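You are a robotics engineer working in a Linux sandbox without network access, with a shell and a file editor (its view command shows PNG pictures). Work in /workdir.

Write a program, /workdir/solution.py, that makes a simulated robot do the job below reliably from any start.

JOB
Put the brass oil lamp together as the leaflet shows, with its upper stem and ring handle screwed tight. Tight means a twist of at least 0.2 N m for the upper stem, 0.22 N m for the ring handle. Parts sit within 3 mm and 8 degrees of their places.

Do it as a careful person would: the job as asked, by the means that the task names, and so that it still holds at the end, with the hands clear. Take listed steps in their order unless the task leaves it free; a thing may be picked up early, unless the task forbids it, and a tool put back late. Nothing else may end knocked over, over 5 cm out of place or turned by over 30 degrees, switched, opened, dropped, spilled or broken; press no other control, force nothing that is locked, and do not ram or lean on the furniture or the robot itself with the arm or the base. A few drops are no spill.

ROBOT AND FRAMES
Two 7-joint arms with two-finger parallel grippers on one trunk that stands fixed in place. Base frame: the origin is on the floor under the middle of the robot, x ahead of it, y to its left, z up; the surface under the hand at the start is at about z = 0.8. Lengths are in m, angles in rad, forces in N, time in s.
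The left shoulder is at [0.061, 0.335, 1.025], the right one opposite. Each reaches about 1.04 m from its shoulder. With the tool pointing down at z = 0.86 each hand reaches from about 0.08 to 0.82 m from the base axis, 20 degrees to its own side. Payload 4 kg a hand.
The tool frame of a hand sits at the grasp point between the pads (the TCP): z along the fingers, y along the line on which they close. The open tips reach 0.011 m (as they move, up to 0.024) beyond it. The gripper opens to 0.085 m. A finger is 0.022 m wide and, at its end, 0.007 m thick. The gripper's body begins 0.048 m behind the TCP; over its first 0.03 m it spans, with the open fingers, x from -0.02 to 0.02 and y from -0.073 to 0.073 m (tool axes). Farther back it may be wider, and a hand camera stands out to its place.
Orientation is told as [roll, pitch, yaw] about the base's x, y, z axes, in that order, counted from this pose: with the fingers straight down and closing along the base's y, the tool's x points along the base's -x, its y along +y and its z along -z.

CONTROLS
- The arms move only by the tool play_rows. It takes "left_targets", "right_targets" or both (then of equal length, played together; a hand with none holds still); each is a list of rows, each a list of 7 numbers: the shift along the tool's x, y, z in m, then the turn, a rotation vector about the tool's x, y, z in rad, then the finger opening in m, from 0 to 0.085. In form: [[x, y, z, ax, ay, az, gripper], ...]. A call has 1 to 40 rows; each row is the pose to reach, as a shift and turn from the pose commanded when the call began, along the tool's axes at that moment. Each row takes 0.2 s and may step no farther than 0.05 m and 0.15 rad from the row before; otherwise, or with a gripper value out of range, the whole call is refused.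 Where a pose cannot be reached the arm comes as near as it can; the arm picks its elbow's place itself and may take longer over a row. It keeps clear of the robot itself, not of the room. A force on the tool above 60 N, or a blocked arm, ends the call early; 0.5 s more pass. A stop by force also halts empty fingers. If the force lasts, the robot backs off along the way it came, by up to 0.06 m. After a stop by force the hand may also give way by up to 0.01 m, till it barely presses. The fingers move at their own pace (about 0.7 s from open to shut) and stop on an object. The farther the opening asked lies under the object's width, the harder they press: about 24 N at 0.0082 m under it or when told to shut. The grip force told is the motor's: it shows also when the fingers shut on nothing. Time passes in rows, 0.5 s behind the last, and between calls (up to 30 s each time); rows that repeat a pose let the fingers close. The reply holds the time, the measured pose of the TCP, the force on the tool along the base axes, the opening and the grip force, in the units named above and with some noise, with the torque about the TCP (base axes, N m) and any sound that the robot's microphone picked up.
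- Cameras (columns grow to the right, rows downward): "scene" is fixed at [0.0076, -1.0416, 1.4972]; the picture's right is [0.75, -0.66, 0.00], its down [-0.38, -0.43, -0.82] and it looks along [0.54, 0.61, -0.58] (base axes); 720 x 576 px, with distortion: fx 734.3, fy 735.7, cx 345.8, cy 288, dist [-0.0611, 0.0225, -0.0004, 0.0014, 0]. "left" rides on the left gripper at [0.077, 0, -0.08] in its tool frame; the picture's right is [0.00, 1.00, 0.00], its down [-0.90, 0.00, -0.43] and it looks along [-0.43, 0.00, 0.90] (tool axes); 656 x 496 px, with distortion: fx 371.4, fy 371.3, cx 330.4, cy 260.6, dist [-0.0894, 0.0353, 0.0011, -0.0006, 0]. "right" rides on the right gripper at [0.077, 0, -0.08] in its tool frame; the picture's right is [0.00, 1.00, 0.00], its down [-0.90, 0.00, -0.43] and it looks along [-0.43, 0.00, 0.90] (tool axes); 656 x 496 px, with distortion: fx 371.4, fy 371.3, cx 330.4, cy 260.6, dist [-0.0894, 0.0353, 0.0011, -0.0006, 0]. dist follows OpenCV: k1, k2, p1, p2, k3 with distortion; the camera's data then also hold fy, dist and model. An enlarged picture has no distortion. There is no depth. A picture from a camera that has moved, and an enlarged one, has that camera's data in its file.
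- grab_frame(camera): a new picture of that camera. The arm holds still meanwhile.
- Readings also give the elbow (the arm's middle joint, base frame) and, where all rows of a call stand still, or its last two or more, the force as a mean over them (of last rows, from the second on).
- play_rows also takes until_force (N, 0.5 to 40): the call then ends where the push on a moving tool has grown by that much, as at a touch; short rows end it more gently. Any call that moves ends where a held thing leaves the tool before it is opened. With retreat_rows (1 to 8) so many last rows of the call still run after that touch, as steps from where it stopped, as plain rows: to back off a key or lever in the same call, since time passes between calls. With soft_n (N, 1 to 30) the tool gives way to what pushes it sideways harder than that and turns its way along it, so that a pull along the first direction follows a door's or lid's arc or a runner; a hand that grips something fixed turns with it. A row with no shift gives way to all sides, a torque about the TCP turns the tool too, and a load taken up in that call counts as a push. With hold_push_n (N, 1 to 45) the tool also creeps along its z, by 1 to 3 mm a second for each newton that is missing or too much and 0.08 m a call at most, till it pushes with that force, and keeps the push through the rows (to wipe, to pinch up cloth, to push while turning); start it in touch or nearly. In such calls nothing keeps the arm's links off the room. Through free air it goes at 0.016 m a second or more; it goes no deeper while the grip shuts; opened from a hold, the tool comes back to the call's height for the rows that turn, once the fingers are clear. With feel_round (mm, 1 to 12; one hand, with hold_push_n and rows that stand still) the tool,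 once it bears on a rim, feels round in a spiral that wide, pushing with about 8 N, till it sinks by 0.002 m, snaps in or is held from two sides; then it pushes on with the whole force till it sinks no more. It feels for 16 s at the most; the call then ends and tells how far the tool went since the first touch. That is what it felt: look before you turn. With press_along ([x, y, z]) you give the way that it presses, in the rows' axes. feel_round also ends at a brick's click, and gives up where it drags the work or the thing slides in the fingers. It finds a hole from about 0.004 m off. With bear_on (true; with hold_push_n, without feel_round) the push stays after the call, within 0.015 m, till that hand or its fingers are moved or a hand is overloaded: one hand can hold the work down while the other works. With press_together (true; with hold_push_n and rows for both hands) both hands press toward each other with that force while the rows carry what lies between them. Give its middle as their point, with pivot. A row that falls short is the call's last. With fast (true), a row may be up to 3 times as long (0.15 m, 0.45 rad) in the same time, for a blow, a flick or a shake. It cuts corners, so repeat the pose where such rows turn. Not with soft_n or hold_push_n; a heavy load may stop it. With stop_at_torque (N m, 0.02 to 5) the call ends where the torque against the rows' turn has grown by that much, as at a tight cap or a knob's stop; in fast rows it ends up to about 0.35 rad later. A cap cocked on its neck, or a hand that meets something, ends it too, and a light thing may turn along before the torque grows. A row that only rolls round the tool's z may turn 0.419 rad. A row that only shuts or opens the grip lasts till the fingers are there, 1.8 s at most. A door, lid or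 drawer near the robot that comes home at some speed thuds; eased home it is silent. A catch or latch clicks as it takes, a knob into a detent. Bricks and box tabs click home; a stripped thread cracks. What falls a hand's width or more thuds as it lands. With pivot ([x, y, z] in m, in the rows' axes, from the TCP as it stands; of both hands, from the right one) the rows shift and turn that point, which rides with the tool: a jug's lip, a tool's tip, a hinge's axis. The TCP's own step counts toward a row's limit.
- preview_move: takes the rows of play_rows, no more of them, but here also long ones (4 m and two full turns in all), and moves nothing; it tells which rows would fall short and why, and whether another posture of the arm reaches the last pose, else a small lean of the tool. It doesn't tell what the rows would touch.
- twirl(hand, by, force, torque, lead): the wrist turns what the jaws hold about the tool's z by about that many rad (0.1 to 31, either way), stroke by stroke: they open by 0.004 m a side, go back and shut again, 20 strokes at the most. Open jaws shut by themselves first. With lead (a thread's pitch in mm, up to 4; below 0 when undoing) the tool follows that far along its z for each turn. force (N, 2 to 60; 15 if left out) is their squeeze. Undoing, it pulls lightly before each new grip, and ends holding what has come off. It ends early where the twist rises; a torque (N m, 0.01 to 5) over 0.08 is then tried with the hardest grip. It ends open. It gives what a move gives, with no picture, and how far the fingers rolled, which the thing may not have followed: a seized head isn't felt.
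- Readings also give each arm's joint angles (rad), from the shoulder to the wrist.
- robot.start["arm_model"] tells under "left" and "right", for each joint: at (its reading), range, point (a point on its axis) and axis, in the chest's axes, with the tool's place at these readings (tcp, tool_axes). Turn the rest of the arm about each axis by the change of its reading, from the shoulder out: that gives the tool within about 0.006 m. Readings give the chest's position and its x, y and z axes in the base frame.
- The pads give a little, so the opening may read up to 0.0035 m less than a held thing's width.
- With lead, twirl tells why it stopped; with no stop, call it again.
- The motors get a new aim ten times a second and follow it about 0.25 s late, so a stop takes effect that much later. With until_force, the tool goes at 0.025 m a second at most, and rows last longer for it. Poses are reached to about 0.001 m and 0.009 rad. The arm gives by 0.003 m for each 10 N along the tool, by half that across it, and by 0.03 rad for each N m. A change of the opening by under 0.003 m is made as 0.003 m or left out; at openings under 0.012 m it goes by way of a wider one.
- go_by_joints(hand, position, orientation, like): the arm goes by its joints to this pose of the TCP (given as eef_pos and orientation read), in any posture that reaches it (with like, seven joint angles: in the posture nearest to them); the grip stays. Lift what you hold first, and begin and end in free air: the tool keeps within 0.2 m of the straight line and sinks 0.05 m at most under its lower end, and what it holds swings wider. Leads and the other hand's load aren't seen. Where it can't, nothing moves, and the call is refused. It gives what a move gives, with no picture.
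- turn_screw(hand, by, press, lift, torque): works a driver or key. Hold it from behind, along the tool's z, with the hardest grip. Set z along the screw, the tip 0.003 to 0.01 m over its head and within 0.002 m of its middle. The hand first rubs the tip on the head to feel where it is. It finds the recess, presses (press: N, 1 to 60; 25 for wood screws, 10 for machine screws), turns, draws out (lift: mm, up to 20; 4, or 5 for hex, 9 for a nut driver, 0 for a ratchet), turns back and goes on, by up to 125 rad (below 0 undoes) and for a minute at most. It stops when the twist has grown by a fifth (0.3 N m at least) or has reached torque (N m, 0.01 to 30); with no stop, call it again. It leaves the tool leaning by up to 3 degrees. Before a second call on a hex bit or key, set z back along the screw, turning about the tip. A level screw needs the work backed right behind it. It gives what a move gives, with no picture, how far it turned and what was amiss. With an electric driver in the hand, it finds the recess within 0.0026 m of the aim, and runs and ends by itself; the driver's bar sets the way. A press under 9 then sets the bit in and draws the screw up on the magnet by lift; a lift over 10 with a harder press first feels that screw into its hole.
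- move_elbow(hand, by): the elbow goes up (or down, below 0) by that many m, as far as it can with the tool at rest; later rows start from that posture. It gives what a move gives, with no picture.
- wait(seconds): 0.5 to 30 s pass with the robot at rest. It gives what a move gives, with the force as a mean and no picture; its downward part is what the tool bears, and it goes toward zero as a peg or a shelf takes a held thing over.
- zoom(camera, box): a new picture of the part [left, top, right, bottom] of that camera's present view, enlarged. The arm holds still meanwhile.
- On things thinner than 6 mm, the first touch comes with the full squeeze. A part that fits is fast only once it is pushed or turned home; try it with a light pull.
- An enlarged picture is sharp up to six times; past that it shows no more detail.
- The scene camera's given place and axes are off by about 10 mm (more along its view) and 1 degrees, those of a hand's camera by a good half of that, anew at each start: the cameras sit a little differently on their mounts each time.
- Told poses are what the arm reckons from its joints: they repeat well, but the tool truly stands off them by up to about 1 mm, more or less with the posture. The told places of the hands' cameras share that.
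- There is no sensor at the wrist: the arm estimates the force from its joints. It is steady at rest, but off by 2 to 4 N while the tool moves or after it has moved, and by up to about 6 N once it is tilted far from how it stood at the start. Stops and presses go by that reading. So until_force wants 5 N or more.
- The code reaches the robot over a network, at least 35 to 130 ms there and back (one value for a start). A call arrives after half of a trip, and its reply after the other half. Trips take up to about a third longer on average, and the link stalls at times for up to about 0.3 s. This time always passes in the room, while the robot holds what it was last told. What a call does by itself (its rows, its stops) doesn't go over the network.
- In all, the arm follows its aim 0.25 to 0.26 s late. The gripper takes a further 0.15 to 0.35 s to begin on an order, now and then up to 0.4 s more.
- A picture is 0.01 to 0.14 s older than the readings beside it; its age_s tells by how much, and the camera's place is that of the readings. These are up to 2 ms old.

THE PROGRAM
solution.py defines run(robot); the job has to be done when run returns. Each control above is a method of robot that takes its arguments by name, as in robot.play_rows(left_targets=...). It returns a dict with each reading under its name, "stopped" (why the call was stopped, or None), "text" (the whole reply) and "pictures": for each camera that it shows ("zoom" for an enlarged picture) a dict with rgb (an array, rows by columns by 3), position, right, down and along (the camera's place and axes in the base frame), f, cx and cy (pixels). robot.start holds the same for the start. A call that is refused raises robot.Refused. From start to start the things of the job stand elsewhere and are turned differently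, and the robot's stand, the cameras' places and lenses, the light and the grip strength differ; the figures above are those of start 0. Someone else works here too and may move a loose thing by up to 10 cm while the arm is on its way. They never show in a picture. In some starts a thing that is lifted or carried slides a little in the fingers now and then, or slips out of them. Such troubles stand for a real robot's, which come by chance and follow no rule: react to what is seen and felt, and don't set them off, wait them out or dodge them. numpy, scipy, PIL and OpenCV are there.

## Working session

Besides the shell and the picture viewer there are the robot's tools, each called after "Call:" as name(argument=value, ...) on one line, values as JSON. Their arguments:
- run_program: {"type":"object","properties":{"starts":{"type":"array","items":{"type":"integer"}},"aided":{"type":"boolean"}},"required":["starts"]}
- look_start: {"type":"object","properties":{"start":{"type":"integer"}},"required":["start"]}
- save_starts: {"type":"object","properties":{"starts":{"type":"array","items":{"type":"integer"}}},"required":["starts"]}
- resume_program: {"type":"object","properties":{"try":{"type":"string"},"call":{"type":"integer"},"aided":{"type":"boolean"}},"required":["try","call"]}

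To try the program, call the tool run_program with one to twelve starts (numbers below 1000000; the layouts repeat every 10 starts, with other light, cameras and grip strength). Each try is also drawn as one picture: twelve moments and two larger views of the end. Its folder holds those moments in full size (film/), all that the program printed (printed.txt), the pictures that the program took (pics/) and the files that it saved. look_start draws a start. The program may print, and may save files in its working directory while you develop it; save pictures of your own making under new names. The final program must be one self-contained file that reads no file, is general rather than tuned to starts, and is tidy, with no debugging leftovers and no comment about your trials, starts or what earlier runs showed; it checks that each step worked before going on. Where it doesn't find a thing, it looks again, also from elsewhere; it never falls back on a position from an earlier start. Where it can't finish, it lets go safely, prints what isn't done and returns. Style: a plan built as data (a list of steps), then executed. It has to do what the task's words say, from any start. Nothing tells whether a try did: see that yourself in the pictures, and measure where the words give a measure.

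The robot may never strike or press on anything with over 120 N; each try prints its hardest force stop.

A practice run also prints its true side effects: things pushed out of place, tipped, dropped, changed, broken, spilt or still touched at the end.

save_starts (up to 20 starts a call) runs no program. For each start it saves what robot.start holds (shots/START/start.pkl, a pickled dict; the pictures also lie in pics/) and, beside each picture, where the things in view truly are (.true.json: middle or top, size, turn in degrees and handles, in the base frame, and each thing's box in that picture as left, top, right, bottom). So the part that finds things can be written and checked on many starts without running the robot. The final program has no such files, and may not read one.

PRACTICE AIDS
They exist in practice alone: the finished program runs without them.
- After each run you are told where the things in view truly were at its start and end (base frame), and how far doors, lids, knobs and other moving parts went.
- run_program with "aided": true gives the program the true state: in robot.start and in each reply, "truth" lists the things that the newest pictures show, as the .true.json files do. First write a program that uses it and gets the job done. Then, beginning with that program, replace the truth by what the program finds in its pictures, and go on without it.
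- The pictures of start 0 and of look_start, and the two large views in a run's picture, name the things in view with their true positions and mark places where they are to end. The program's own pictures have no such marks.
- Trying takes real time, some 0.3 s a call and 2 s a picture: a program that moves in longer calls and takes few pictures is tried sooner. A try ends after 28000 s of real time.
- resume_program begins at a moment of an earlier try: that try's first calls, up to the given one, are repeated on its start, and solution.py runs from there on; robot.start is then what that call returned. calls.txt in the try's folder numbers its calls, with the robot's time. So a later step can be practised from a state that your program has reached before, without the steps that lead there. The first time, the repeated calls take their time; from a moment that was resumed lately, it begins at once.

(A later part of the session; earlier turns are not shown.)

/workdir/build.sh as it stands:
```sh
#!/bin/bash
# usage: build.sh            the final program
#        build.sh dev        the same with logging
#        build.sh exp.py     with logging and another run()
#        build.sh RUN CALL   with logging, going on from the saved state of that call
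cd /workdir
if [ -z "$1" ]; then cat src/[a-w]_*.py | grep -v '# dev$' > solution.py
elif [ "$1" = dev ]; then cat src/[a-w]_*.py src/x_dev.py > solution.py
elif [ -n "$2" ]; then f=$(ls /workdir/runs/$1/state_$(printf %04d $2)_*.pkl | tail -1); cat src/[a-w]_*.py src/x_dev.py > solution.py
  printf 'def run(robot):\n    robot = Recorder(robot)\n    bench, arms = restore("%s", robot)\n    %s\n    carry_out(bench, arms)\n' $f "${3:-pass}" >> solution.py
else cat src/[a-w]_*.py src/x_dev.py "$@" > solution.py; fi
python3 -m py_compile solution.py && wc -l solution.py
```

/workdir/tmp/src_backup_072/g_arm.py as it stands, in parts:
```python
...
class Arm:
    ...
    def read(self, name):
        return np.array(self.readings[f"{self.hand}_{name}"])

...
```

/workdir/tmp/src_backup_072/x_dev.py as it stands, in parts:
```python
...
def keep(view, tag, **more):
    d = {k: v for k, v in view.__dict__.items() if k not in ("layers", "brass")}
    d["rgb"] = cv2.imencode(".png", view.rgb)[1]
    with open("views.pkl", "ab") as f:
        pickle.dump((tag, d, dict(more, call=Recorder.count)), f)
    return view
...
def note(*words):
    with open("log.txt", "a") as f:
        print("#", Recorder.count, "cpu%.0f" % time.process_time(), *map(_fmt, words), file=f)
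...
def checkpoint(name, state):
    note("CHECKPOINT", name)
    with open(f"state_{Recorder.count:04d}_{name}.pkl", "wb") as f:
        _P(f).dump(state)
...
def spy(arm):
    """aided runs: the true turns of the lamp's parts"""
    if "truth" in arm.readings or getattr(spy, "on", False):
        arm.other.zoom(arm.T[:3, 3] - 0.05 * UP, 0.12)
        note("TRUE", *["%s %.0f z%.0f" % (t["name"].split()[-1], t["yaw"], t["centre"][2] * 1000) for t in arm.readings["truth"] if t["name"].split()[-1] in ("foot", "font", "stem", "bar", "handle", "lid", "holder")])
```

```bash
cd /workdir && cat src/[a-w]_*.py | grep -v '# dev$' > tmp/final_check.py && python3 - <<'E'
import ast,re,collections
src=open('tmp/final_check.py').read()
tree=ast.parse(src)
words=collections.Counter(re.findall(r'[A-Za-z_]\w*',src))
for n in ast.walk(tree):
    if isinstance(n,(ast.FunctionDef,ast.ClassDef)) and words[n.name]<2 and not n.name.startswith('__'): print('unused def',n.name)
for n in tree.body:
    if isinstance(n,ast.Assign):
        for t in ast.walk(n):
            if isinstance(t,ast.Name) and isinstance(t.ctx,ast.Store) and words[t.id]<2: print('unused const',t.id)
    if isinstance(n,(ast.Import,ast.ImportFrom)):
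        for a in n.names:
            nm=(a.asname or a.name).split('.')[0]
            if words[nm]<2: print('unused import',nm)
for f in ast.walk(tree):
    if isinstance(f,ast.FunctionDef):
        st={x.id for x in ast.walk(f) if isinstance(x,ast.Name) and isinstance(x.ctx,ast.Store)}|{a.arg for a in f.args.args}
        ld={x.id for x in ast.walk(f) if isinstance(x,ast.Name) and isinstance(x.ctx,ast.Load)}
        u=st-ld-{'_','self'}
        if u: print(f.name,u)
print(len(src.split('\n')),'lines; >140:',sum(len(l)>140 for l in src.split('\n')), 'max',max(map(len,src.split('\n'))))
for w in ('note(','keep(','checkpoint(','spy(','Recorder','open(','truth','describe'): print(w,src.count(w))
E
sleep 60; cat tmp/all_out.txt | cut -c1-200
```

```text
find_mats {'g'}
brass_plan {'layer'}
stand {'step'}
finish {'step'}
2826 lines; >140: 2 max 150
note( 0
keep( 0
checkpoint( 0
spy( 0
Recorder 0
open( 0
truth 0
describe 0
5 ok cpu 81 calls 382 plans 16 setbacks 0
   plan lamp foot 24 1 left 0.34 w8/m7.9 | tilt 35 az -55 camz 0.57 open 26 c 0.13 | tilt 35 az -75 camz 0.57 open 26 c 0.17
   plan baluster 24 1 left 0.64 w32/m5.5 | tilt 50 az -101 camz 0.77 open 50 c 0.26 | tilt 50 az -90 camz 0.77 open 50 c 0.23
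   plan drip pan 24 1 left 1.14 w24/m5.8 | tilt 40 az 35 camz 0.64 open 42 c 0.27 | tilt 40 az -75 camz 0.64 open 42 c 0.60
   plan brass bead 48 1 left 1.21 w27/m5.8 | tilt 30 az -97 camz 0.50 open 45 c 0.17 | tilt 30 az -60 camz 0.50 open 45 c 0.91
   plan oil font 4 1 left 0.37 w55/m8.0 | tilt 20 az -0 camz 0.34 open 73 c 0.11 | tilt 20 az -60 camz 0.34 open 73 c 0.08
   plan wick holder 24 1 left 2.14 w16/m3.5 | tilt 10 az -27 camz 0.17 open 34 c 0.08 | tilt 10 az -60 camz 0.17 open 34 c 0.86
   plan wick holder 24 1 left 2.19 w16/m3.5 | tilt 10 az -40 camz 0.17 open 34 c 0.09 | tilt 10 az -15 camz 0.17 open 34 c 0.89
   plan wick holder 24 1 left 2.26 w16/m3.5 | tilt 10 az -27 camz 0.17 open 34 c 0.18 | tilt 10 az -60 camz 0.17 open 34 c 0.87
   plan wick holder 24 1 left 2.27 w16/m3.5 | tilt 10 az -88 camz 0.17 open 34 c 0.22 | tilt 10 az -30 camz 0.17 open 34 c 0.85
   plan font lid 24 1 right 1.08 w20/m5.5 | tilt 35 az 51 camz 0.57 open 38 c 0.29 | tilt 35 az 60 camz 0.57 open 38 c 0.32
   plan upper stem 24 1 right 2.04 w8/m7.4 | tilt 20 az -14 camz -0.22 open 26 c 0.83 | tilt 80 az 75 camz 0.98 open 26 c 0.19
   plan shade bar 2 1 left 2.76 w20/m5.5 | tilt 35 az -99 camz 0.57 open 38 c 0.88 | tilt 35 az -11 camz 0.57 open 38 c 1.16
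   plan fluted collar 8 1 right 0.92 w29/m5.8 | tilt 30 az 88 camz 0.50 open 47 c 0.27 | tilt 30 az 60 camz 0.50 open 47 c 0.51
   plan ring handle 2 1 right 0.28 w6/m9.8 | tilt 35 az 90 camz 0.57 open 24 c 0.22 | tilt 35 az 60 camz 0.57 open 24 c 0.02
   plan lamp shade 2 1 right 0.52 w2/m9.1 | tilt 35 az 90 camz 0.57 open 20 c 0.28 | tilt 35 az 75 camz 0.57 open 20 c 0.20
   plan lamp shade 2 1 right 0.24 w2/m9.1 | tilt 35 az 90 camz 0.57 open 20 c 0.13 | tilt 35 az 75 camz 0.57 open 20 c 0.07
6 ok cpu 59 calls 392 plans 16 setbacks 0
   plan lamp foot 24 1 left 0.26 w8/m7.9 | tilt 35 az -55 camz 0.57 open 26 c 0.09 | tilt 35 az -60 camz 0.57 open 26 c 0.13
   plan baluster 24 1 left 0.63 w32/m5.5 | tilt 50 az -85 camz 0.77 open 50 c 0.25 | tilt 50 az -90 camz 0.77 open 50 c 0.23
   plan drip pan 24 1 left 1.18 w24/m5.5 | tilt 30 az -40 camz 0.50 open 42 c 0.18 | tilt 30 az -60 camz 0.50 open 42 c 0.49
   plan brass bead 48 1 left 1.34 w27/m5.5 | tilt 35 az -85 camz 0.57 open 45 c 0.47 | tilt 35 az -60 camz 0.57 open 45 c 0.56
   plan oil font 4 1 left 0.37 w55/m6.4 | tilt 25 az -0 camz 0.42 open 73 c 0.13 | tilt 25 az -60 camz 0.42 open 73 c 0.07
   plan wick holder 24 1 left 2.33 w16/m3.5 | tilt 25 az -41 camz 0.42 open 34 c 0.20 | tilt 25 az -60 camz 0.42 open 34 c 1.00
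   plan wick holder 24 1 left 2.48 w16/m3.5 | tilt 10 az 2 camz 0.17 open 34 c 0.35 | tilt 10 az -30 camz 0.17 open 34 c 0.93
   plan wick holder 24 1 left 2.42 w16/m3.5 | tilt 10 az 2 camz 0.17 open 34 c 0.34 | tilt 10 az -60 camz 0.17 open 34 c 0.88
   plan wick holder 24 1 left 2.85 w16/m2.8 | tilt 1 az -118 camz -0.01 open 34 c 0.23 | tilt 90 az -60 camz 1.00 open 34 c 0.88
   plan font lid 24 1 right 1.55 w20/m3.5 | tilt 32 az 75 camz 0.52 open 38 c 0.21 | tilt 50 az 75 camz 0.77 open 38 c 0.41
   plan upper stem 24 1 right 2.02 w8/m7.4 | tilt 8 az -6 camz 0.14 open 26 c 0.46 | tilt 100 az 45 camz 0.98 open 26 c 0.48
   plan shade bar 2 1 left 4.13 w20/m2.0 | tilt 35 az -78 camz 0.58 open 31 c 1.37 | tilt 35 az -11 camz 0.57 open 38 c 1.37
   plan fluted collar 8 1 left 1.00 w29/m5.5 | tilt 25 az -66 camz 0.42 open 47 c 0.27 | tilt 25 az -15 camz 0.42 open 47 c 0.35
   plan ring handle 2 1 right 2.48 w22/m5.5 | tilt 17 az -2 camz -0.29 open 40 c 0.62 | tilt 85 az 75 camz 1.00 open 40 c 1.17
   plan lamp shade 2 1 right 0.69 w2/m8.3 | tilt 30 az 89 camz 0.50 open 20 c 0.37 | tilt 30 az 75 camz 0.50 open 20 c 0.23
   plan lamp shade 2 1 right 0.31 w2/m9.1 | tilt 35 az 89 camz 0.57 open 20 c 0.17 | tilt 35 az 75 camz 0.57 open 20 c 0.10
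8 ok cpu 84 calls 382 plans 16 setbacks 0
   plan lamp foot 24 1 left 0.31 w8/m8.5 | tilt 25 az -41 camz 0.42 open 26 c 0.07 | tilt 25 az -30 camz 0.42 open 26 c 0.10
   plan baluster 24 1 left 0.99 w32/m8.0 | tilt 50 az 50 camz 0.77 open 50 c 0.28 | tilt 50 az -90 camz 0.77 open 50 c 0.60
   plan drip pan 24 1 left 1.30 w24/m8.0 | tilt 35 az 35 camz 0.57 open 42 c 0.34 | tilt 35 az -90 camz 0.57 open 42 c 0.84
   plan brass bead 48 1 left 1.06 w27/m5.5 | tilt 35 az -83 camz 0.57 open 45 c 0.20 | tilt 35 az -60 camz 0.57 open 45 c 0.55
   plan oil font 4 1 left 0.32 w55/m6.4 | tilt 25 az -48 camz 0.42 open 73 c 0.08 | tilt 25 az -60 camz 0.42 open 73 c 0.07
   plan wick holder 24 1 left 2.27 w16/m3.5 | tilt 25 az -40 camz 0.42 open 34 c 0.13 | tilt 25 az -60 camz 0.42 open 34 c 1.01
   plan wick holder 24 1 left 2.05 w16/m2.0 | tilt 15 az -41 camz 0.26 open 34 c 0.07 | tilt 15 az -60 camz 0.26 open 34 c 0.52
   plan wick holder 24 1 left 2.22 w16/m3.5 | tilt 10 az -42 camz 0.17 open 34 c 0.15 | tilt 10 az -60 camz 0.17 open 34 c 0.86
   plan wick holder 24 1 left 2.17 w16/m3.5 | tilt 10 az -43 camz 0.17 open 34 c 0.12 | tilt 10 az -30 camz 0.17 open 34 c 0.85
   plan font lid 24 1 right 1.05 w20/m5.5 | tilt 35 az 65 camz 0.57 open 38 c 0.23 | tilt 35 az 75 camz 0.57 open 38 c 0.34
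   plan upper stem 24 1 right 1.27 w8/m8.3 | tilt 34 az 2 camz -0.33 open 19 c 0.58 | tilt 40 az 75 camz 0.64 open 26 c 0.05
   plan shade bar 2 1 left 3.46 w20/m2.0 | tilt 10 az -95 camz 0.17 open 38 c 0.26 | tilt 10 az -11 camz 0.17 open 38 c 1.75
   plan fluted collar 8 1 right 1.55 w27/m8.0 | tilt 12 az -86 camz 0.21 open 45 c 0.53 | tilt 70 az 52 camz 0.94 open 45 c 0.82
   plan ring handle 2 1 right 2.08 w22/m5.5 | tilt 16 az 14 camz -0.28 open 40 c 0.44 | tilt 85 az 60 camz 1.00 open 40 c 1.00
   plan lamp shade 2 1 right 0.77 w2/m8.3 | tilt 30 az 90 camz 0.50 open 20 c 0.36 | tilt 30 az 75 camz 0.50 open 20 c 0.33
   plan lamp shade 2 1 right 0.33 w2/m8.3 | tilt 40 az 90 camz 0.64 open 20 c 0.17 | tilt 40 az 75 camz 0.64 open 20 c 0.11
9 ok cpu 63 calls 408 plans 19 setbacks 0
   plan lamp foot 24 1 left 0.32 w8/m8.5 | tilt 25 az -25 camz 0.42 open 26 c 0.07 | tilt 25 az -45 camz 0.42 open 26 c 0.10
   plan baluster 24 1 left 0.77 w32/m5.5 | tilt 50 az -101 camz 0.77 open 50 c 0.33 | tilt 50 az -105 camz 0.77 open 50 c 0.28
   plan drip pan 24 1 left 1.25 w24/m5.8 | tilt 30 az 35 camz 0.50 open 42 c 0.36 | tilt 30 az -60 camz 0.50 open 42 c 0.63
   plan brass bead 48 1 left 1.44 w27/m5.5 | tilt 35 az -128 camz 0.57 open 45 c 0.53 | tilt 35 az -75 camz 0.57 open 45 c 0.60
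   plan oil font 4 1 left 0.38 w55/m6.4 | tilt 25 az -90 camz 0.42 open 73 c 0.14 | tilt 25 az -60 camz 0.42 open 73 c 0.07
   plan wick holder 24 1 left 2.17 w16/m3.5 | tilt 15 az -55 camz 0.26 open 34 c 0.10 | tilt 15 az -75 camz 0.26 open 34 c 0.87
   plan wick holder 24 1 left 2.32 w16/m3.5 | tilt 25 az -54 camz 0.42 open 34 c 0.26 | tilt 25 az -30 camz 0.42 open 34 c 0.94
   plan wick holder 24 1 left 2.17 w16/m3.5 | tilt 10 az -24 camz 0.17 open 34 c 0.09 | tilt 10 az -60 camz 0.17 open 34 c 0.88
   plan wick holder 24 1 left 2.47 w16/m3.5 | tilt 0 az -137 camz -0.00 open 34 c 0.53 | tilt 0 az 0 camz 0.00 open 34 c 0.69
   plan font lid 24 1 right 1.04 w20/m5.5 | tilt 25 az 65 camz 0.42 open 38 c 0.17 | tilt 25 az 60 camz 0.42 open 38 c 0.33
   plan upper stem 24 1 right 5.05 w8/m4.5 | tilt 28 az 90 camz 0.46 open 26 c 1.50 | tilt 120 az 30 camz 0.87 open 26 c 1.63
   plan shade bar 2 1 None
   plan shade bar 2 4 None
   plan shade bar 1 4 right 2.72 w20/m-9.0 | tilt 41 az 47 camz 0.65 open 38 c 0.24 | tilt 41 az 66 camz 0.65 open 38 c 0.90
   plan shade bar 2 1 left 2.68 w20/m5.5 | tilt 25 az -75 camz 0.42 open 38 c 0.87 | tilt 25 az -11 camz 0.42 open 38 c 1.10
   plan fluted collar 8 1 right 1.68 w29/m8.0 | tilt 35 az -98 camz 0.57 open 47 c 0.73 | tilt 65 az 105 camz 0.91 open 47 c 0.72
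   plan ring handle 2 1 right 1.77 w22/m5.5 | tilt 16 az -95 camz -0.28 open 40 c 0.13 | tilt 85 az 105 camz 1.00 open 40 c 1.12
   plan lamp shade 2 1 right 0.53 w2/m9.1 | tilt 35 az 90 camz 0.57 open 20 c 0.28 | tilt 35 az 75 camz 0.57 open 20 c 0.21
   plan lamp shade 2 1 right 0.34 w2/m9.1 | tilt 35 az 90 camz 0.57 open 20 c 0.15 | tilt 35 az 75 camz 0.57 open 20 c 0.15
```

```bash
cd /workdir && ./build.sh dev && df -h /workdir | tail -1 && du -sh runs && free -m | head -2
```

```text
2971 solution.py
/dev/vda        252G   18G   65G  22% /
16G	runs
               total        used        free      shared  buff/cache   available
Mem:            3984         394        3416          13         447        3590
```

Call:
run_program(starts=[110,111,112,113,114,115,116,117,118,119])

```text
start 110: the program ran to its end; ended at 2850 s after 1377 calls; force stops 0; side effects: velon wick2 on the floor; picture: runs/072_start110/film.png
truly, at the start (base frame, m): lamp foot middle [0.65, -0.06, 0.886], turned -90.0 degrees; baluster middle [0.509, 0.169, 0.833], turned -5.0 degrees; drip pan middle [0.675, 0.24, 0.822], turned -90.0 degrees; brass bead middle [0.478, 0.046, 0.814], turned -65.0 degrees; oil font middle [0.66, 0.11, 0.834], turned -45.0 degrees; wick holder middle [0.52, 0.27, 0.822], turned -90.0 degrees; wick holder middle [0.52, 0.22, 0.822], turned -90.0 degrees; wick holder middle [0.57, 0.27, 0.822], turned -90.0 degrees; wick holder middle [0.57, 0.22, 0.822], turned -90.0 degrees; font lid middle [0.535, -0.095, 0.81], turned -62.0 degrees; shade bar middle [0.53, -0.261, 0.822], turned 30.0 degrees; fluted collar middle [0.646, -0.362, 0.82], turned 92.0 degrees; lamp shade middle [0.7, -0.22, 0.85], turned 0.0 degrees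; lamp shade middle [0.7, -0.295, 0.85], turned 0.0 degrees; upper stem middle [0.708, -0.39, 0.826], turned 56.0 degrees; ring handle middle [0.565, -0.351, 0.822], turned -12.0 degrees
truly, at the end (base frame, m): lamp foot middle [0.615, -0.091, 0.886], turned -87.0 degrees; baluster middle [0.615, -0.091, 0.847], turned 5.0 degrees; drip pan middle [0.615, -0.091, 0.874], turned 164.0 degrees; brass bead middle [0.616, -0.091, 0.891], turned 31.0 degrees; oil font middle [0.616, -0.09, 0.92], turned -28.0 degrees; wick holder middle [0.668, -0.117, 0.946], turned -133.0 degrees; wick holder middle [0.245, 1.02, 0.008], turned 169.0 degrees; wick holder middle [0.594, -0.083, 0.877], turned 14.0 degrees; font lid middle [0.616, -0.09, 0.95], turned -36.0 degrees; shade bar middle [0.53, -0.261, 0.822], turned 30.0 degrees; fluted collar middle [0.646, -0.362, 0.82], turned 92.0 degrees; lamp shade middle [0.7, -0.22, 0.85], turned 0.0 degrees; lamp shade middle [0.7, -0.295, 0.85], turned 0.0 degrees; upper stem middle [0.615, -0.091, 0.998], turned -94.0 degrees; ring handle middle [0.565, -0.351, 0.822], turned -12.0 degrees; oil lamp upper board middle [0.615, -0.285, 0.813], turned -90.0 degrees
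truly, parts that move: monday lid of the morning pill box turns from 0 (shut) to 110 (open) degrees: -0 at the start, -0 to -0 on the way, -0 at the end; tuesday lid of the morning pill box turns from 0 (shut) to 110 (open) degrees: -0 at the start, -0 to -0 on the way, -0 at the end; wednesday lid of the morning pill box turns from 0 (shut) to 110 (open) degrees: -0 at the start, -0 to -0 on the way, -0 at the end; bread grater crank turns from 0 (shut) to 360 (open) degrees: 0 at the start, 0 to 0 on the way, 0 at the end
Setback (stand the lamp foot): not in its seat: lamp foot
Setback (screw the upper stem): not in its seat: wick holder
Setback (mount the wick holder): the wick holder is not to be seen
Setback (mount the wick holder): the wick holder is not to be seen
Setback (mount the wick holder): the wick holder is not to be seen
Setback (mount the wick holder): the wick holder is not to be seen
Setback (mount the wick holder): the wick holder is not to be seen
Setback (mount the wick holder): the wick holder is not to be seen
Setback (mount the wick holder): the wick holder is not to be seen
Gave up: the wick holder is not to be seen. Not done: mount the wick holder; screw the upper stem; mount the shade bar; mount the fluted collar; mount the ring handle; screw the ring handle; mount the lamp shade; mount the lamp shade; finish.

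start 111: the program ran to its end; ended at 1456 s after 821 calls; force stops 0; side effects: none; picture: runs/072_start111/film.png
truly, at the start (base frame, m): lamp foot middle [0.7, -0.01, 0.886], turned -90.0 degrees; baluster middle [0.585, 0.2, 0.833], turned -90.0 degrees; drip pan middle [0.68, 0.355, 0.821], turned -96.0 degrees; brass bead middle [0.562, 0.123, 0.823], turned -165.0 degrees; oil font middle [0.71, 0.16, 0.834], turned -45.0 degrees; wick holder middle [0.57, 0.32, 0.822], turned -90.0 degrees; wick holder middle [0.57, 0.27, 0.822], turned -90.0 degrees; wick holder middle [0.556, 0.382, 0.808], turned 177.0 degrees; wick holder middle [0.62, 0.27, 0.822], turned -90.0 degrees; font lid middle [0.605, -0.135, 0.824], turned 150.0 degrees; shade bar middle [0.666, -0.207, 0.822], turned -93.0 degrees; fluted collar middle [0.659, -0.338, 0.82], turned -157.0 degrees; lamp shade middle [0.752, -0.181, 0.85], turned -3.0 degrees; lamp shade middle [0.748, -0.256, 0.85], turned -3.0 degrees; upper stem middle [0.567, -0.24, 0.826], turned 90.0 degrees; ring handle middle [0.711, -0.265, 0.822], turned -39.0 degrees
truly, at the end (base frame, m): lamp foot middle [0.587, -0.035, 0.886], turned -62.0 degrees; baluster middle [0.588, -0.035, 0.847], turned -111.0 degrees; drip pan middle [0.587, -0.035, 0.874], turned -145.0 degrees; brass bead middle [0.587, -0.034, 0.891], turned 118.0 degrees; oil font middle [0.587, -0.034, 0.92], turned -105.0 degrees; wick holder middle [0.531, -0.019, 0.946], turned -120.0 degrees; wick holder middle [0.644, -0.049, 0.946], turned -18.0 degrees; wick holder middle [0.602, 0.022, 0.946], turned 74.0 degrees; wick holder middle [0.572, -0.09, 0.946], turned -114.0 degrees; font lid middle [0.587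, -0.035, 0.95], turned 128.0 degrees; shade bar middle [0.587, -0.034, 1.008], turned 165.0 degrees; fluted collar middle [0.587, -0.034, 1.02], turned -65.0 degrees; lamp shade middle [0.643, -0.05, 1.039], turned -15.0 degrees; lamp shade middle [0.53, -0.019, 1.039], turned -15.0 degrees; upper stem middle [0.587, -0.035, 0.998], turned -103.0 degrees; ring handle middle [0.587, -0.035, 1.053], turned 172.0 degrees
Setback (mount the ring handle): the ring handle slipped out of the fingers
The lamp is together.

start 112: the program ran to its end; ended at 1890 s after 1056 calls; force stops 0; side effects: none; picture: runs/072_start112/film.png
truly, at the start (base frame, m): lamp foot middle [0.712, -0.027, 0.886], turned -88.0 degrees; baluster middle [0.546, 0.218, 0.833], turned -37.0 degrees; drip pan middle [0.724, 0.28, 0.822], turned -91.0 degrees; brass bead middle [0.541, 0.101, 0.823], turned -112.0 degrees; oil font middle [0.708, 0.15, 0.834], turned -46.0 degrees; wick holder middle [0.547, 0.374, 0.808], turned -177.0 degrees; wick holder middle [0.569, 0.261, 0.822], turned -91.0 degrees; wick holder middle [0.619, 0.311, 0.822], turned -91.0 degrees; wick holder middle [0.619, 0.261, 0.822], turned -91.0 degrees; font lid middle [0.643, -0.223, 0.824], turned 75.0 degrees; shade bar middle [0.605, -0.043, 0.808], turned 65.0 degrees; fluted collar middle [0.705, -0.304, 0.82], turned -6.0 degrees; lamp shade middle [0.75, -0.17, 0.85], turned 0.0 degrees; lamp shade middle [0.75, -0.245, 0.85], turned 0.0 degrees; upper stem middle [0.836, -0.203, 0.812], turned -169.0 degrees; ring handle middle [0.692, -0.16, 0.822], turned -4.0 degrees
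truly, at the end (base frame, m): lamp foot middle [0.59, -0.037, 0.886], turned 21.0 degrees; baluster middle [0.59, -0.037, 0.847], turned -7.0 degrees; drip pan middle [0.59, -0.037, 0.874], turned 161.0 degrees; brass bead middle [0.591, -0.037, 0.891], turned -136.0 degrees; oil font middle [0.59, -0.038, 0.92], turned -30.0 degrees; wick holder middle [0.619, 0.012, 0.946], turned -47.0 degrees; wick holder middle [0.54, -0.009, 0.946], turned -108.0 degrees; wick holder middle [0.64, -0.067, 0.946], turned -75.0 degrees; wick holder middle [0.561, -0.088, 0.946], turned -114.0 degrees; font lid middle [0.59, -0.038, 0.95], turned -23.0 degrees; shade bar middle [0.59, -0.037, 1.008], turned 149.0 degrees; fluted collar middle [0.591, -0.037, 1.02], turned 9.0 degrees; lamp shade middle [0.64, -0.067, 1.039], turned -31.0 degrees; lamp shade middle [0.541, -0.007, 1.039], turned -31.0 degrees; upper stem middle [0.59, -0.037, 0.998], turned -23.0 degrees; ring handle middle [0.59, -0.037, 1.053], turned 159.0 degrees
Setback (stand the lamp foot): the right arm fell short
Setback (stand the lamp foot): not in its seat: lamp foot
Setback (stand the lamp foot): the right arm fell short
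Setback (stand the lamp foot): not in its seat: lamp foot
Setback (mount the font lid): the font lid is not where it was
The lamp is together.

start 113: the program ran to its end; ended at 1643 s after 916 calls; force stops 0; side effects: none; picture: runs/072_start113/film.png
truly, at the start (base frame, m): lamp foot middle [0.674, -0.021, 0.886], turned -91.0 degrees; baluster middle [0.516, 0.234, 0.833], turned -18.0 degrees; drip pan middle [0.669, 0.339, 0.822], turned 178.0 degrees; brass bead middle [0.535, 0.135, 0.823], turned -90.0 degrees; oil font middle [0.666, 0.174, 0.834], turned 91.0 degrees; wick holder middle [0.52, 0.32, 0.822], turned -90.0 degrees; wick holder middle [0.539, 0.081, 0.818], turned -64.0 degrees; wick holder middle [0.55, 0.359, 0.818], turned 25.0 degrees; wick holder middle [0.482, 0.176, 0.818], turned 76.0 degrees; font lid middle [0.525, -0.146, 0.824], turned -67.0 degrees; shade bar middle [0.615, -0.2, 0.822], turned -90.0 degrees; fluted collar middle [0.621, -0.394, 0.806], turned 36.0 degrees; lamp shade middle [0.7, -0.17, 0.85], turned 0.0 degrees; lamp shade middle [0.7, -0.245, 0.85], turned 0.0 degrees; upper stem middle [0.736, -0.348, 0.828], turned -33.0 degrees; ring handle middle [0.559, -0.344, 0.821], turned 13.0 degrees
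truly, at the end (base frame, m): lamp foot middle [0.612, -0.044, 0.886], turned -80.0 degrees; baluster middle [0.612, -0.044, 0.847], turned -38.0 degrees; drip pan middle [0.612, -0.045, 0.874], turned 112.0 degrees; brass bead middle [0.611, -0.044, 0.891], turned -56.0 degrees; oil font middle [0.612, -0.045, 0.92], turned 72.0 degrees; wick holder middle [0.557, -0.027, 0.946], turned -133.0 degrees; wick holder middle [0.667, -0.062, 0.946], turned -47.0 degrees; wick holder middle [0.629, 0.011, 0.946], turned 63.0 degrees; wick holder middle [0.594, -0.099, 0.946], turned -167.0 degrees; font lid middle [0.612, -0.044, 0.95], turned -89.0 degrees; shade bar middle [0.612, -0.044, 1.008], turned 161.0 degrees; fluted collar middle [0.612, -0.044, 1.02], turned -51.0 degrees; lamp shade middle [0.557, -0.025, 1.039], turned -19.0 degrees; lamp shade middle [0.667, -0.063, 1.039], turned -19.0 degrees; upper stem middle [0.612, -0.044, 0.998], turned -109.0 degrees; ring handle middle [0.612, -0.044, 1.053], turned -177.0 degrees
truly, parts that move: churro maker crank turns from 0 (shut) to 360 (open) degrees: 0 at the start, 0 to 0 on the way, 0 at the end; monday lid of the morning pill box turns from 0 (shut) to 110 (open) degrees: -0 at the start, -0 to -0 on the way, -0 at the end; tuesday lid of the morning pill box turns from 0 (shut) to 110 (open) degrees: -0 at the start, -0 to -0 on the way, -0 at the end; wednesday lid of the morning pill box turns from 0 (shut) to 110 (open) degrees: -0 at the start, -0 to -0 on the way, -0 at the end; tomato mill crank turns from 0 (shut) to 360 (open) degrees: 0 at the start, 0 to 0 on the way, 0 at the end
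Setback (mount the fluted collar): the fingers missed the fluted collar
Setback (mount the fluted collar): the fluted collar is not to be seen
The lamp is together.

start 114: the program ran to its end; ended at 2812 s after 1467 calls; force stops 0; side effects: none; picture: runs/072_start114/film.png
truly, at the start (base frame, m): lamp foot middle [0.699, -0.064, 0.886], turned -92.0 degrees; baluster middle [0.544, 0.227, 0.833], turned -55.0 degrees; drip pan middle [0.725, 0.24, 0.822], turned -90.0 degrees; brass bead middle [0.554, 0.136, 0.823], turned -3.0 degrees; oil font middle [0.71, 0.11, 0.834], turned -45.0 degrees; wick holder middle [0.57, 0.27, 0.822], turned -90.0 degrees; wick holder middle [0.564, 0.31, 0.818], turned -158.0 degrees; wick holder middle [0.62, 0.27, 0.822], turned -90.0 degrees; wick holder middle [0.62, 0.22, 0.822], turned -90.0 degrees; font lid middle [0.585, -0.205, 0.824], turned -90.0 degrees; shade bar middle [0.659, -0.288, 0.822], turned -178.0 degrees; fluted collar middle [0.578, -0.378, 0.82], turned -52.0 degrees; lamp shade middle [0.75, -0.22, 0.85], turned 0.0 degrees; lamp shade middle [0.75, -0.295, 0.85], turned 0.0 degrees; upper stem middle [0.785, -0.186, 0.826], turned -169.0 degrees; ring handle middle [0.639, -0.388, 0.822], turned -136.0 degrees
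truly, at the end (base frame, m): lamp foot middle [0.573, -0.089, 0.886], turned -82.0 degrees; baluster middle [0.573, -0.089, 0.847], turned 150.0 degrees; drip pan middle [0.573, -0.089, 0.874], turned 147.0 degrees; brass bead middle [0.573, -0.089, 0.891], turned 3.0 degrees; oil font middle [0.573, -0.089, 0.92], turned -28.0 degrees; wick holder middle [0.546, -0.14, 0.946], turned -118.0 degrees; wick holder middle [0.624, -0.117, 0.946], turned -112.0 degrees; wick holder middle [0.523, -0.062, 0.946], turned -171.0 degrees; font lid middle [0.573, -0.089, 0.95], turned -89.0 degrees; shade bar middle [0.573, -0.088, 1.008], turned 151.0 degrees; fluted collar middle [0.573, -0.088, 1.02], turned -80.0 degrees; lamp shade middle [0.624, -0.116, 1.039], turned -29.0 degrees; lamp shade middle [0.521, -0.055, 0.836], turned -36.0 degrees; upper stem middle [0.573, -0.089, 0.998], turned -147.0 degrees; ring handle middle [0.573, -0.089, 1.053], turned 139.0 degrees; oil lamp upper board middle [0.665, -0.285, 0.813], turned -90.0 degrees
Setback (mount the shade bar): not in its seat: wick holder
Setback (mount the lamp shade): the lamp shade has slid in the fingers
Setback (mount the lamp shade): not in its seat: lamp shade
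Setback (mount the lamp shade): the lamp shade is not to be seen
Setback (mount the lamp shade): the lamp shade is not to be seen
Setback (mount the lamp shade): the lamp shade is not to be seen
Setback (mount the lamp shade): the lamp shade is not to be seen
Setback (mount the lamp shade): the lamp shade is not to be seen
Setback (mount the lamp shade): the lamp shade is not to be seen
Gave up: the lamp shade is not to be seen. Not done: mount the lamp shade; finish.

start 115: the program ran to its end; ended at 1527 s after 851 calls; force stops 0; side effects: none; picture: runs/072_start115/film.png
truly, at the start (base frame, m): lamp foot middle [0.645, 0.08, 0.886], turned -89.0 degrees; baluster middle [0.497, 0.307, 0.833], turned -112.0 degrees; drip pan middle [0.675, 0.39, 0.822], turned -90.0 degrees; brass bead middle [0.493, 0.247, 0.823], turned 118.0 degrees; oil font middle [0.66, 0.26, 0.834], turned -45.0 degrees; wick holder middle [0.52, 0.42, 0.822], turned -90.0 degrees; wick holder middle [0.52, 0.37, 0.822], turned -90.0 degrees; wick holder middle [0.503, 0.46, 0.818], turned -167.0 degrees; wick holder middle [0.57, 0.37, 0.822], turned -90.0 degrees; font lid middle [0.652, -0.049, 0.824], turned -100.0 degrees; shade bar middle [0.6, -0.169, 0.822], turned 81.0 degrees; fluted collar middle [0.562, -0.04, 0.82], turned -2.0 degrees; lamp shade middle [0.7, -0.07, 0.85], turned 0.0 degrees; lamp shade middle [0.7, -0.145, 0.85], turned 0.0 degrees; upper stem middle [0.501, -0.211, 0.826], turned -66.0 degrees; ring handle middle [0.545, -0.21, 0.842], turned -90.0 degrees
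truly, at the end (base frame, m): lamp foot middle [0.564, 0.096, 0.886], turned -79.0 degrees; baluster middle [0.564, 0.096, 0.847], turned -114.0 degrees; drip pan middle [0.564, 0.096, 0.874], turned 129.0 degrees; brass bead middle [0.564, 0.096, 0.891], turned 156.0 degrees; oil font middle [0.564, 0.096, 0.92], turned -106.0 degrees; wick holder middle [0.619, 0.08, 0.946], turned -110.0 degrees; wick holder middle [0.548, 0.041, 0.946], turned -137.0 degrees; wick holder middle [0.579, 0.152, 0.946], turned -125.0 degrees; wick holder middle [0.507, 0.113, 0.946], turned -107.0 degrees; font lid middle [0.564, 0.095, 0.95], turned -98.0 degrees; shade bar middle [0.564, 0.095, 1.008], turned 162.0 degrees; fluted collar middle [0.564, 0.096, 1.02], turned -7.0 degrees; lamp shade middle [0.619, 0.078, 1.039], turned -17.0 degrees; lamp shade middle [0.508, 0.113, 1.039], turned -18.0 degrees; upper stem middle [0.564, 0.096, 0.998], turned -147.0 degrees; ring handle middle [0.564, 0.096, 1.053], turned -158.0 degrees
Setback (stand the lamp foot): the left arm fell short
Setback (stand the lamp foot): the lamp foot slipped out of the fingers
The lamp is together.

start 116: the program ran to its end; ended at 3649 s after 1672 calls; force stops 0; side effects: none; picture: runs/072_start116/film.png
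truly, at the start (base frame, m): lamp foot middle [0.7, 0.04, 0.886], turned -90.0 degrees; baluster middle [0.585, 0.25, 0.833], turned -90.0 degrees; drip pan middle [0.725, 0.34, 0.822], turned -90.0 degrees; brass bead middle [0.558, 0.171, 0.823], turned -17.0 degrees; oil font middle [0.71, 0.21, 0.834], turned -45.0 degrees; wick holder middle [0.566, 0.43, 0.808], turned -1.0 degrees; wick holder middle [0.531, 0.264, 0.818], turned 39.0 degrees; wick holder middle [0.532, 0.325, 0.818], turned -82.0 degrees; wick holder middle [0.62, 0.32, 0.822], turned -90.0 degrees; font lid middle [0.585, -0.041, 0.818], turned 131.0 degrees; shade bar middle [0.703, -0.145, 0.822], turned 102.0 degrees; fluted collar middle [0.615, -0.123, 0.82], turned -20.0 degrees; lamp shade middle [0.75, -0.12, 0.85], turned 0.0 degrees; lamp shade middle [0.75, -0.195, 0.85], turned 0.0 degrees; upper stem middle [0.774, -0.291, 0.826], turned 78.0 degrees; ring handle middle [0.694, -0.277, 0.822], turned -94.0 degrees
truly, at the end (base frame, m): lamp foot middle [0.607, 0.07, 0.886], turned -105.0 degrees; baluster middle [0.608, 0.069, 0.847], turned -95.0 degrees; drip pan middle [0.607, 0.07, 0.874], turned -172.0 degrees; brass bead middle [0.607, 0.07, 0.891], turned 42.0 degrees; oil font middle [0.607, 0.069, 0.92], turned -112.0 degrees; wick holder middle [0.629, 0.123, 0.946], turned -105.0 degrees; wick holder middle [0.553, 0.091, 0.946], turned -112.0 degrees; wick holder middle [0.661, 0.047, 0.946], turned -19.0 degrees; wick holder middle [0.592, 0.037, 0.877], turned 53.0 degrees; font lid middle [0.607, 0.069, 0.95], turned 148.0 degrees; shade bar middle [0.703, -0.145, 0.822], turned 102.0 degrees; fluted collar middle [0.609, -0.208, 0.82], turned -21.0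 degrees; lamp shade middle [0.75, -0.12, 0.85], turned 0.0 degrees; lamp shade middle [0.75, -0.195, 0.85], turned 0.0 degrees; upper stem middle [0.607, 0.07, 1.003], turned -139.0 degrees; ring handle middle [0.694, -0.277, 0.822], turned -94.0 degrees
Setback (mount the upper stem): not in its seat: wick holder, wick holder, wick holder
Setback (mount the wick holder): the wick holder is not to be seen
Setback (mount the wick holder): the wick holder is not to be seen
Setback (mount the wick holder): the wick holder is not to be seen
Setback (mount the wick holder): the wick holder is not to be seen
Setback (mount the wick holder): the wick holder is not to be seen
Setback (mount the wick holder): the wick holder is not to be seen
Setback (mount the wick holder): the wick holder is not to be seen
Setback (mount the wick holder): the wick holder is not to be seen
Gave up: the wick holder is not to be seen. Not done: mount the wick holder; screw the upper stem; mount the shade bar; mount the fluted collar; mount the ring handle; screw the ring handle; mount the lamp shade; mount the lamp shade; finish.

start 117: the program ran to its end; ended at 1935 s after 986 calls; force stops 0; side effects: none; picture: runs/072_start117/film.png
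truly, at the start (base frame, m): lamp foot middle [0.65, -0.017, 0.886], turned -88.0 degrees; baluster middle [0.566, 0.268, 0.833], turned -139.0 degrees; drip pan middle [0.728, 0.341, 0.822], turned -26.0 degrees; brass bead middle [0.542, 0.172, 0.823], turned -68.0 degrees; oil font middle [0.71, 0.16, 0.834], turned -45.0 degrees; wick holder middle [0.57, 0.32, 0.822], turned -90.0 degrees; wick holder middle [0.532, 0.355, 0.818], turned 102.0 degrees; wick holder middle [0.62, 0.32, 0.822], turned -90.0 degrees; wick holder middle [0.58, 0.082, 0.818], turned -76.0 degrees; font lid middle [0.688, -0.202, 0.824], turned -107.0 degrees; shade bar middle [0.678, -0.295, 0.822], turned -172.0 degrees; fluted collar middle [0.724, -0.123, 0.82], turned 168.0 degrees; lamp shade middle [0.757, -0.168, 0.85], turned 0.0 degrees; lamp shade middle [0.757, -0.243, 0.85], turned 0.0 degrees; upper stem middle [0.786, -0.378, 0.812], turned -79.0 degrees; ring handle middle [0.603, -0.367, 0.817], turned 57.0 degrees
truly, at the end (base frame, m): lamp foot middle [0.572, 0.02, 0.886], turned -73.0 degrees; baluster middle [0.573, 0.02, 0.847], turned -146.0 degrees; drip pan middle [0.573, 0.02, 0.874], turned -92.0 degrees; brass bead middle [0.572, 0.02, 0.891], turned -38.0 degrees; oil font middle [0.573, 0.02, 0.92], turned -15.0 degrees; wick holder middle [0.557, -0.036, 0.946], turned -106.0 degrees; wick holder middle [0.588, 0.076, 0.946], turned 109.0 degrees; wick holder middle [0.628, 0.004, 0.946], turned -48.0 degrees; wick holder middle [0.517, 0.035, 0.946], turned -75.0 degrees; font lid middle [0.572, 0.02, 0.95], turned -103.0 degrees; shade bar middle [0.572, 0.02, 1.008], turned 164.0 degrees; fluted collar middle [0.572, 0.02, 1.02], turned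 -150.0 degrees; lamp shade middle [0.63, 0.004, 1.039], turned -16.0 degrees; lamp shade middle [0.516, 0.036, 1.039], turned -16.0 degrees; upper stem middle [0.572, 0.02, 0.998], turned -170.0 degrees; ring handle middle [0.572, 0.02, 1.053], turned -159.0 degrees
Setback (mount the upper stem): the fingers met something on the way to the upper stem
Setback (mount the upper stem): the fingers met something on the way to the upper stem
Setback (mount the ring handle): the ring handle has slid in the fingers
The lamp is together.

start 118: the program ran to its end; ended at 1249 s after 734 calls; force stops 0; side effects: none; picture: runs/072_start118/film.png
truly, at the start (base frame, m): lamp foot middle [0.69, 0.073, 0.886], turned -91.0 degrees; baluster middle [0.584, 0.31, 0.833], turned 70.0 degrees; drip pan middle [0.717, 0.381, 0.822], turned -94.0 degrees; brass bead middle [0.532, 0.236, 0.823], turned -162.0 degrees; oil font middle [0.698, 0.228, 0.834], turned -3.0 degrees; wick holder middle [0.564, 0.421, 0.822], turned -94.0 degrees; wick holder middle [0.561, 0.371, 0.822], turned -94.0 degrees; wick holder middle [0.614, 0.418, 0.822], turned -94.0 degrees; wick holder middle [0.611, 0.368, 0.822], turned -94.0 degrees; font lid middle [0.609, -0.136, 0.824], turned 97.0 degrees; shade bar middle [0.58, -0.029, 0.822], turned 84.0 degrees; fluted collar middle [0.604, -0.269, 0.811], turned 127.0 degrees; lamp shade middle [0.75, -0.07, 0.85], turned 0.0 degrees; lamp shade middle [0.75, -0.145, 0.85], turned 0.0 degrees; upper stem middle [0.784, -0.226, 0.828], turned -33.0 degrees; ring handle middle [0.665, -0.228, 0.822], turned -77.0 degrees
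truly, at the end (base frame, m): lamp foot middle [0.609, 0.119, 0.886], turned -96.0 degrees; baluster middle [0.609, 0.118, 0.847], turned 78.0 degrees; drip pan middle [0.609, 0.118, 0.874], turned 171.0 degrees; brass bead middle [0.61, 0.118, 0.891], turned -133.0 degrees; oil font middle [0.609, 0.119, 0.92], turned -16.0 degrees; wick holder middle [0.553, 0.134, 0.946], turned -111.0 degrees; wick holder middle [0.625, 0.174, 0.946], turned -107.0 degrees; wick holder middle [0.664, 0.103, 0.946], turned -55.0 degrees; wick holder middle [0.593, 0.062, 0.946], turned -76.0 degrees; font lid middle [0.609, 0.118, 0.95], turned 103.0 degrees; shade bar middle [0.608, 0.118, 1.008], turned 164.0 degrees; fluted collar middle [0.609, 0.119, 1.02], turned -110.0 degrees; lamp shade middle [0.552, 0.134, 1.039], turned -16.0 degrees; lamp shade middle [0.665, 0.103, 1.039], turned -15.0 degrees; upper stem middle [0.609, 0.119, 0.998], turned -96.0 degrees; ring handle middle [0.609, 0.119, 1.053], turned 158.0 degrees
The lamp is together.

start 119: the program ran to its end; ended at 1454 s after 844 calls; force stops 0; side effects: none; picture: runs/072_start119/film.png
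truly, at the start (base frame, m): lamp foot middle [0.686, 0.033, 0.886], turned -84.0 degrees; baluster middle [0.509, 0.254, 0.833], turned 113.0 degrees; drip pan middle [0.675, 0.34, 0.822], turned -90.0 degrees; brass bead middle [0.524, 0.19, 0.823], turned 115.0 degrees; oil font middle [0.66, 0.21, 0.834], turned -45.0 degrees; wick holder middle [0.482, 0.348, 0.818], turned -110.0 degrees; wick holder middle [0.52, 0.32, 0.822], turned -90.0 degrees; wick holder middle [0.57, 0.37, 0.822], turned -90.0 degrees; wick holder middle [0.57, 0.32, 0.822], turned -90.0 degrees; font lid middle [0.53, -0.075, 0.824], turned 36.0 degrees; shade bar middle [0.655, -0.146, 0.822], turned -94.0 degrees; fluted collar middle [0.588, -0.322, 0.81], turned 85.0 degrees; lamp shade middle [0.7, -0.12, 0.85], turned 0.0 degrees; lamp shade middle [0.7, -0.195, 0.85], turned 0.0 degrees; upper stem middle [0.776, -0.191, 0.812], turned -7.0 degrees; ring handle middle [0.646, -0.248, 0.822], turned 175.0 degrees
truly, at the end (base frame, m): lamp foot middle [0.56, 0.069, 0.886], turned -104.0 degrees; baluster middle [0.561, 0.069, 0.847], turned 115.0 degrees; drip pan middle [0.561, 0.069, 0.874], turned -129.0 degrees; brass bead middle [0.56, 0.069, 0.891], turned 175.0 degrees; oil font middle [0.561, 0.069, 0.92], turned -17.0 degrees; wick holder middle [0.577, 0.125, 0.946], turned -155.0 degrees; wick holder middle [0.544, 0.014, 0.946], turned -131.0 degrees; wick holder middle [0.505, 0.086, 0.946], turned -92.0 degrees; wick holder middle [0.616, 0.052, 0.946], turned -71.0 degrees; font lid middle [0.561, 0.069, 0.95], turned 36.0 degrees; shade bar middle [0.56, 0.068, 1.008], turned 163.0 degrees; fluted collar middle [0.56, 0.068, 1.02], turned -109.0 degrees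; lamp shade middle [0.504, 0.085, 1.039], turned -17.0 degrees; lamp shade middle [0.616, 0.052, 1.039], turned -17.0 degrees; upper stem middle [0.56, 0.069, 0.998], turned -15.0 degrees; ring handle middle [0.56, 0.069, 1.053], turned 174.0 degrees
Setback (mount the shade bar): the shade bar is not where it was
The lamp is together.
```

```bash
cd /workdir && cat lg.sh raw.sh && grep -n "SETBACK\|CHECKPOINT" runs/072_start110/log.txt | cut -c1-140 | head -30; echo; grep -n "SETBACK\|CHECKPOINT" runs/072_start116/log.txt | cut -c1-140 | head -20;  echo; grep -n "SETBACK\|CHECKPOINT" runs/072_start114/log.txt | cut -c1-140 | head -34
```

```text
#!/bin/bash
# lg.sh RUN [pattern to drop]: the notes of a run
grep -E '^#|TEXT|^R' /workdir/runs/$1/log.txt | grep -v "rated\|check wick\|brassiness${2:+\|$2}" | sed 's/ cpu[0-9]*//; s/  */ /g' | cut -c1-${W:-190}
#!/bin/bash
# raw.sh RUN [first last]: the calls of a run, short
awk -v a=${2:-0} -v b=${3:-99999} '{n=($1=="#")?$2:(($1+0>0)?$1:n)} n>=a && n<=b' /workdir/runs/$1/log.txt | grep -v "zoom\|rated" | sed 's/play_rows //; s/  */ /g; s/stopped in row \([0-9]*\).*/STOP\1/; s/ cpu[0-9]*//; s/{.stop_at_torque.: /{/; s/-0\. /0. /g; s/\[ *0. 0. 0. 0. 0. 0. /[g/' | cut -c1-${W:-150}
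169:# 143 cpu26 CHECKPOINT survey
236:# 195 cpu30 SETBACK stand the lamp foot not in its seat: lamp foot
237:# 195 cpu30 CHECKPOINT trouble
329:# 262 cpu34 CHECKPOINT s0
372:# 290 cpu37 CHECKPOINT s1
419:# 320 cpu41 CHECKPOINT s2
461:# 347 cpu46 CHECKPOINT s3
502:# 373 cpu50 CHECKPOINT s4
541:# 399 cpu57 CHECKPOINT s5
580:# 424 cpu62 CHECKPOINT s6
623:# 452 cpu68 CHECKPOINT s7
666:# 479 cpu75 CHECKPOINT s8
712:# 505 cpu77 CHECKPOINT s9
761:# 535 cpu81 CHECKPOINT s10
895:# 634 cpu85 SETBACK screw the upper stem not in its seat: wick holder
896:# 634 cpu85 CHECKPOINT trouble
1022:# 742 cpu96 SETBACK mount the wick holder the wick holder is not to be seen
1023:# 742 cpu96 CHECKPOINT trouble
1145:# 846 cpu108 SETBACK mount the wick holder the wick holder is not to be seen
1146:# 846 cpu108 CHECKPOINT trouble
1272:# 954 cpu120 SETBACK mount the wick holder the wick holder is not to be seen
1273:# 954 cpu120 CHECKPOINT trouble
1397:# 1059 cpu133 SETBACK mount the wick holder the wick holder is not to be seen
1398:# 1059 cpu133 CHECKPOINT trouble
1517:# 1160 cpu144 SETBACK mount the wick holder the wick holder is not to be seen
1518:# 1160 cpu144 CHECKPOINT trouble
1646:# 1269 cpu156 SETBACK mount the wick holder the wick holder is not to be seen
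1647:# 1269 cpu156 CHECKPOINT trouble
1767:# 1371 cpu168 SETBACK mount the wick holder the wick holder is not to be seen
1768:# 1371 cpu168 CHECKPOINT trouble

177:# 150 cpu28 CHECKPOINT survey
200:# 165 cpu29 CHECKPOINT s0
243:# 193 cpu34 CHECKPOINT s1
287:# 222 cpu39 CHECKPOINT s2
329:# 249 cpu44 CHECKPOINT s3
371:# 276 cpu48 CHECKPOINT s4
410:# 302 cpu53 CHECKPOINT s5
450:# 328 cpu60 CHECKPOINT s6
491:# 354 cpu67 CHECKPOINT s7
537:# 382 cpu70 CHECKPOINT s8
587:# 412 cpu74 CHECKPOINT s9
673:# 466 cpu80 SETBACK mount the upper stem not in its seat: wick holder, wick holder, wick holder
674:# 466 cpu80 CHECKPOINT trouble
857:# 616 cpu98 CHECKPOINT s5
1023:# 756 cpu116 SETBACK mount the wick holder the wick holder is not to be seen
1024:# 756 cpu116 CHECKPOINT trouble
1242:# 931 cpu138 CHECKPOINT s6
1365:# 1037 cpu154 SETBACK mount the wick holder the wick holder is not to be seen
1366:# 1037 cpu154 CHECKPOINT trouble
1486:# 1140 cpu170 SETBACK mount the wick holder the wick holder is not to be seen

172:# 145 cpu26 CHECKPOINT survey
196:# 161 cpu28 CHECKPOINT s0
244:# 193 cpu35 CHECKPOINT s1
290:# 223 cpu39 CHECKPOINT s2
330:# 248 cpu42 CHECKPOINT s3
371:# 274 cpu46 CHECKPOINT s4
410:# 300 cpu51 CHECKPOINT s5
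448:# 324 cpu56 CHECKPOINT s6
490:# 351 cpu61 CHECKPOINT s7
531:# 376 cpu69 CHECKPOINT s8
580:# 405 cpu71 CHECKPOINT s9
627:# 433 cpu75 CHECKPOINT s10
727:# 506 cpu79 CHECKPOINT s11
789:# 544 cpu83 SETBACK mount the shade bar not in its seat: wick holder
790:# 544 cpu83 CHECKPOINT trouble
925:# 647 cpu93 CHECKPOINT s7
976:# 677 cpu98 CHECKPOINT s13
1027:# 705 cpu101 CHECKPOINT s14
1131:# 781 cpu104 CHECKPOINT s15
1154:# 797 cpu105 SETBACK mount the lamp shade the lamp shade has slid in the fingers
1155:# 797 cpu105 CHECKPOINT trouble
1196:# 818 cpu108 CHECKPOINT s16
1259:# 853 cpu112 SETBACK mount the lamp shade not in its seat: lamp shade
1260:# 853 cpu112 CHECKPOINT trouble
1374:# 955 cpu123 SETBACK mount the lamp shade the lamp shade is not to be seen
1375:# 955 cpu123 CHECKPOINT trouble
1488:# 1056 cpu134 SETBACK mount the lamp shade the lamp shade is not to be seen
1489:# 1056 cpu134 CHECKPOINT trouble
1604:# 1159 cpu144 SETBACK mount the lamp shade the lamp shade is not to be seen
1605:# 1159 cpu144 CHECKPOINT trouble
1715:# 1257 cpu154 SETBACK mount the lamp shade the lamp shade is not to be seen
1716:# 1257 cpu154 CHECKPOINT trouble
1831:# 1360 cpu164 SETBACK mount the lamp shade the lamp shade is not to be seen
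1832:# 1360 cpu164 CHECKPOINT trouble
```

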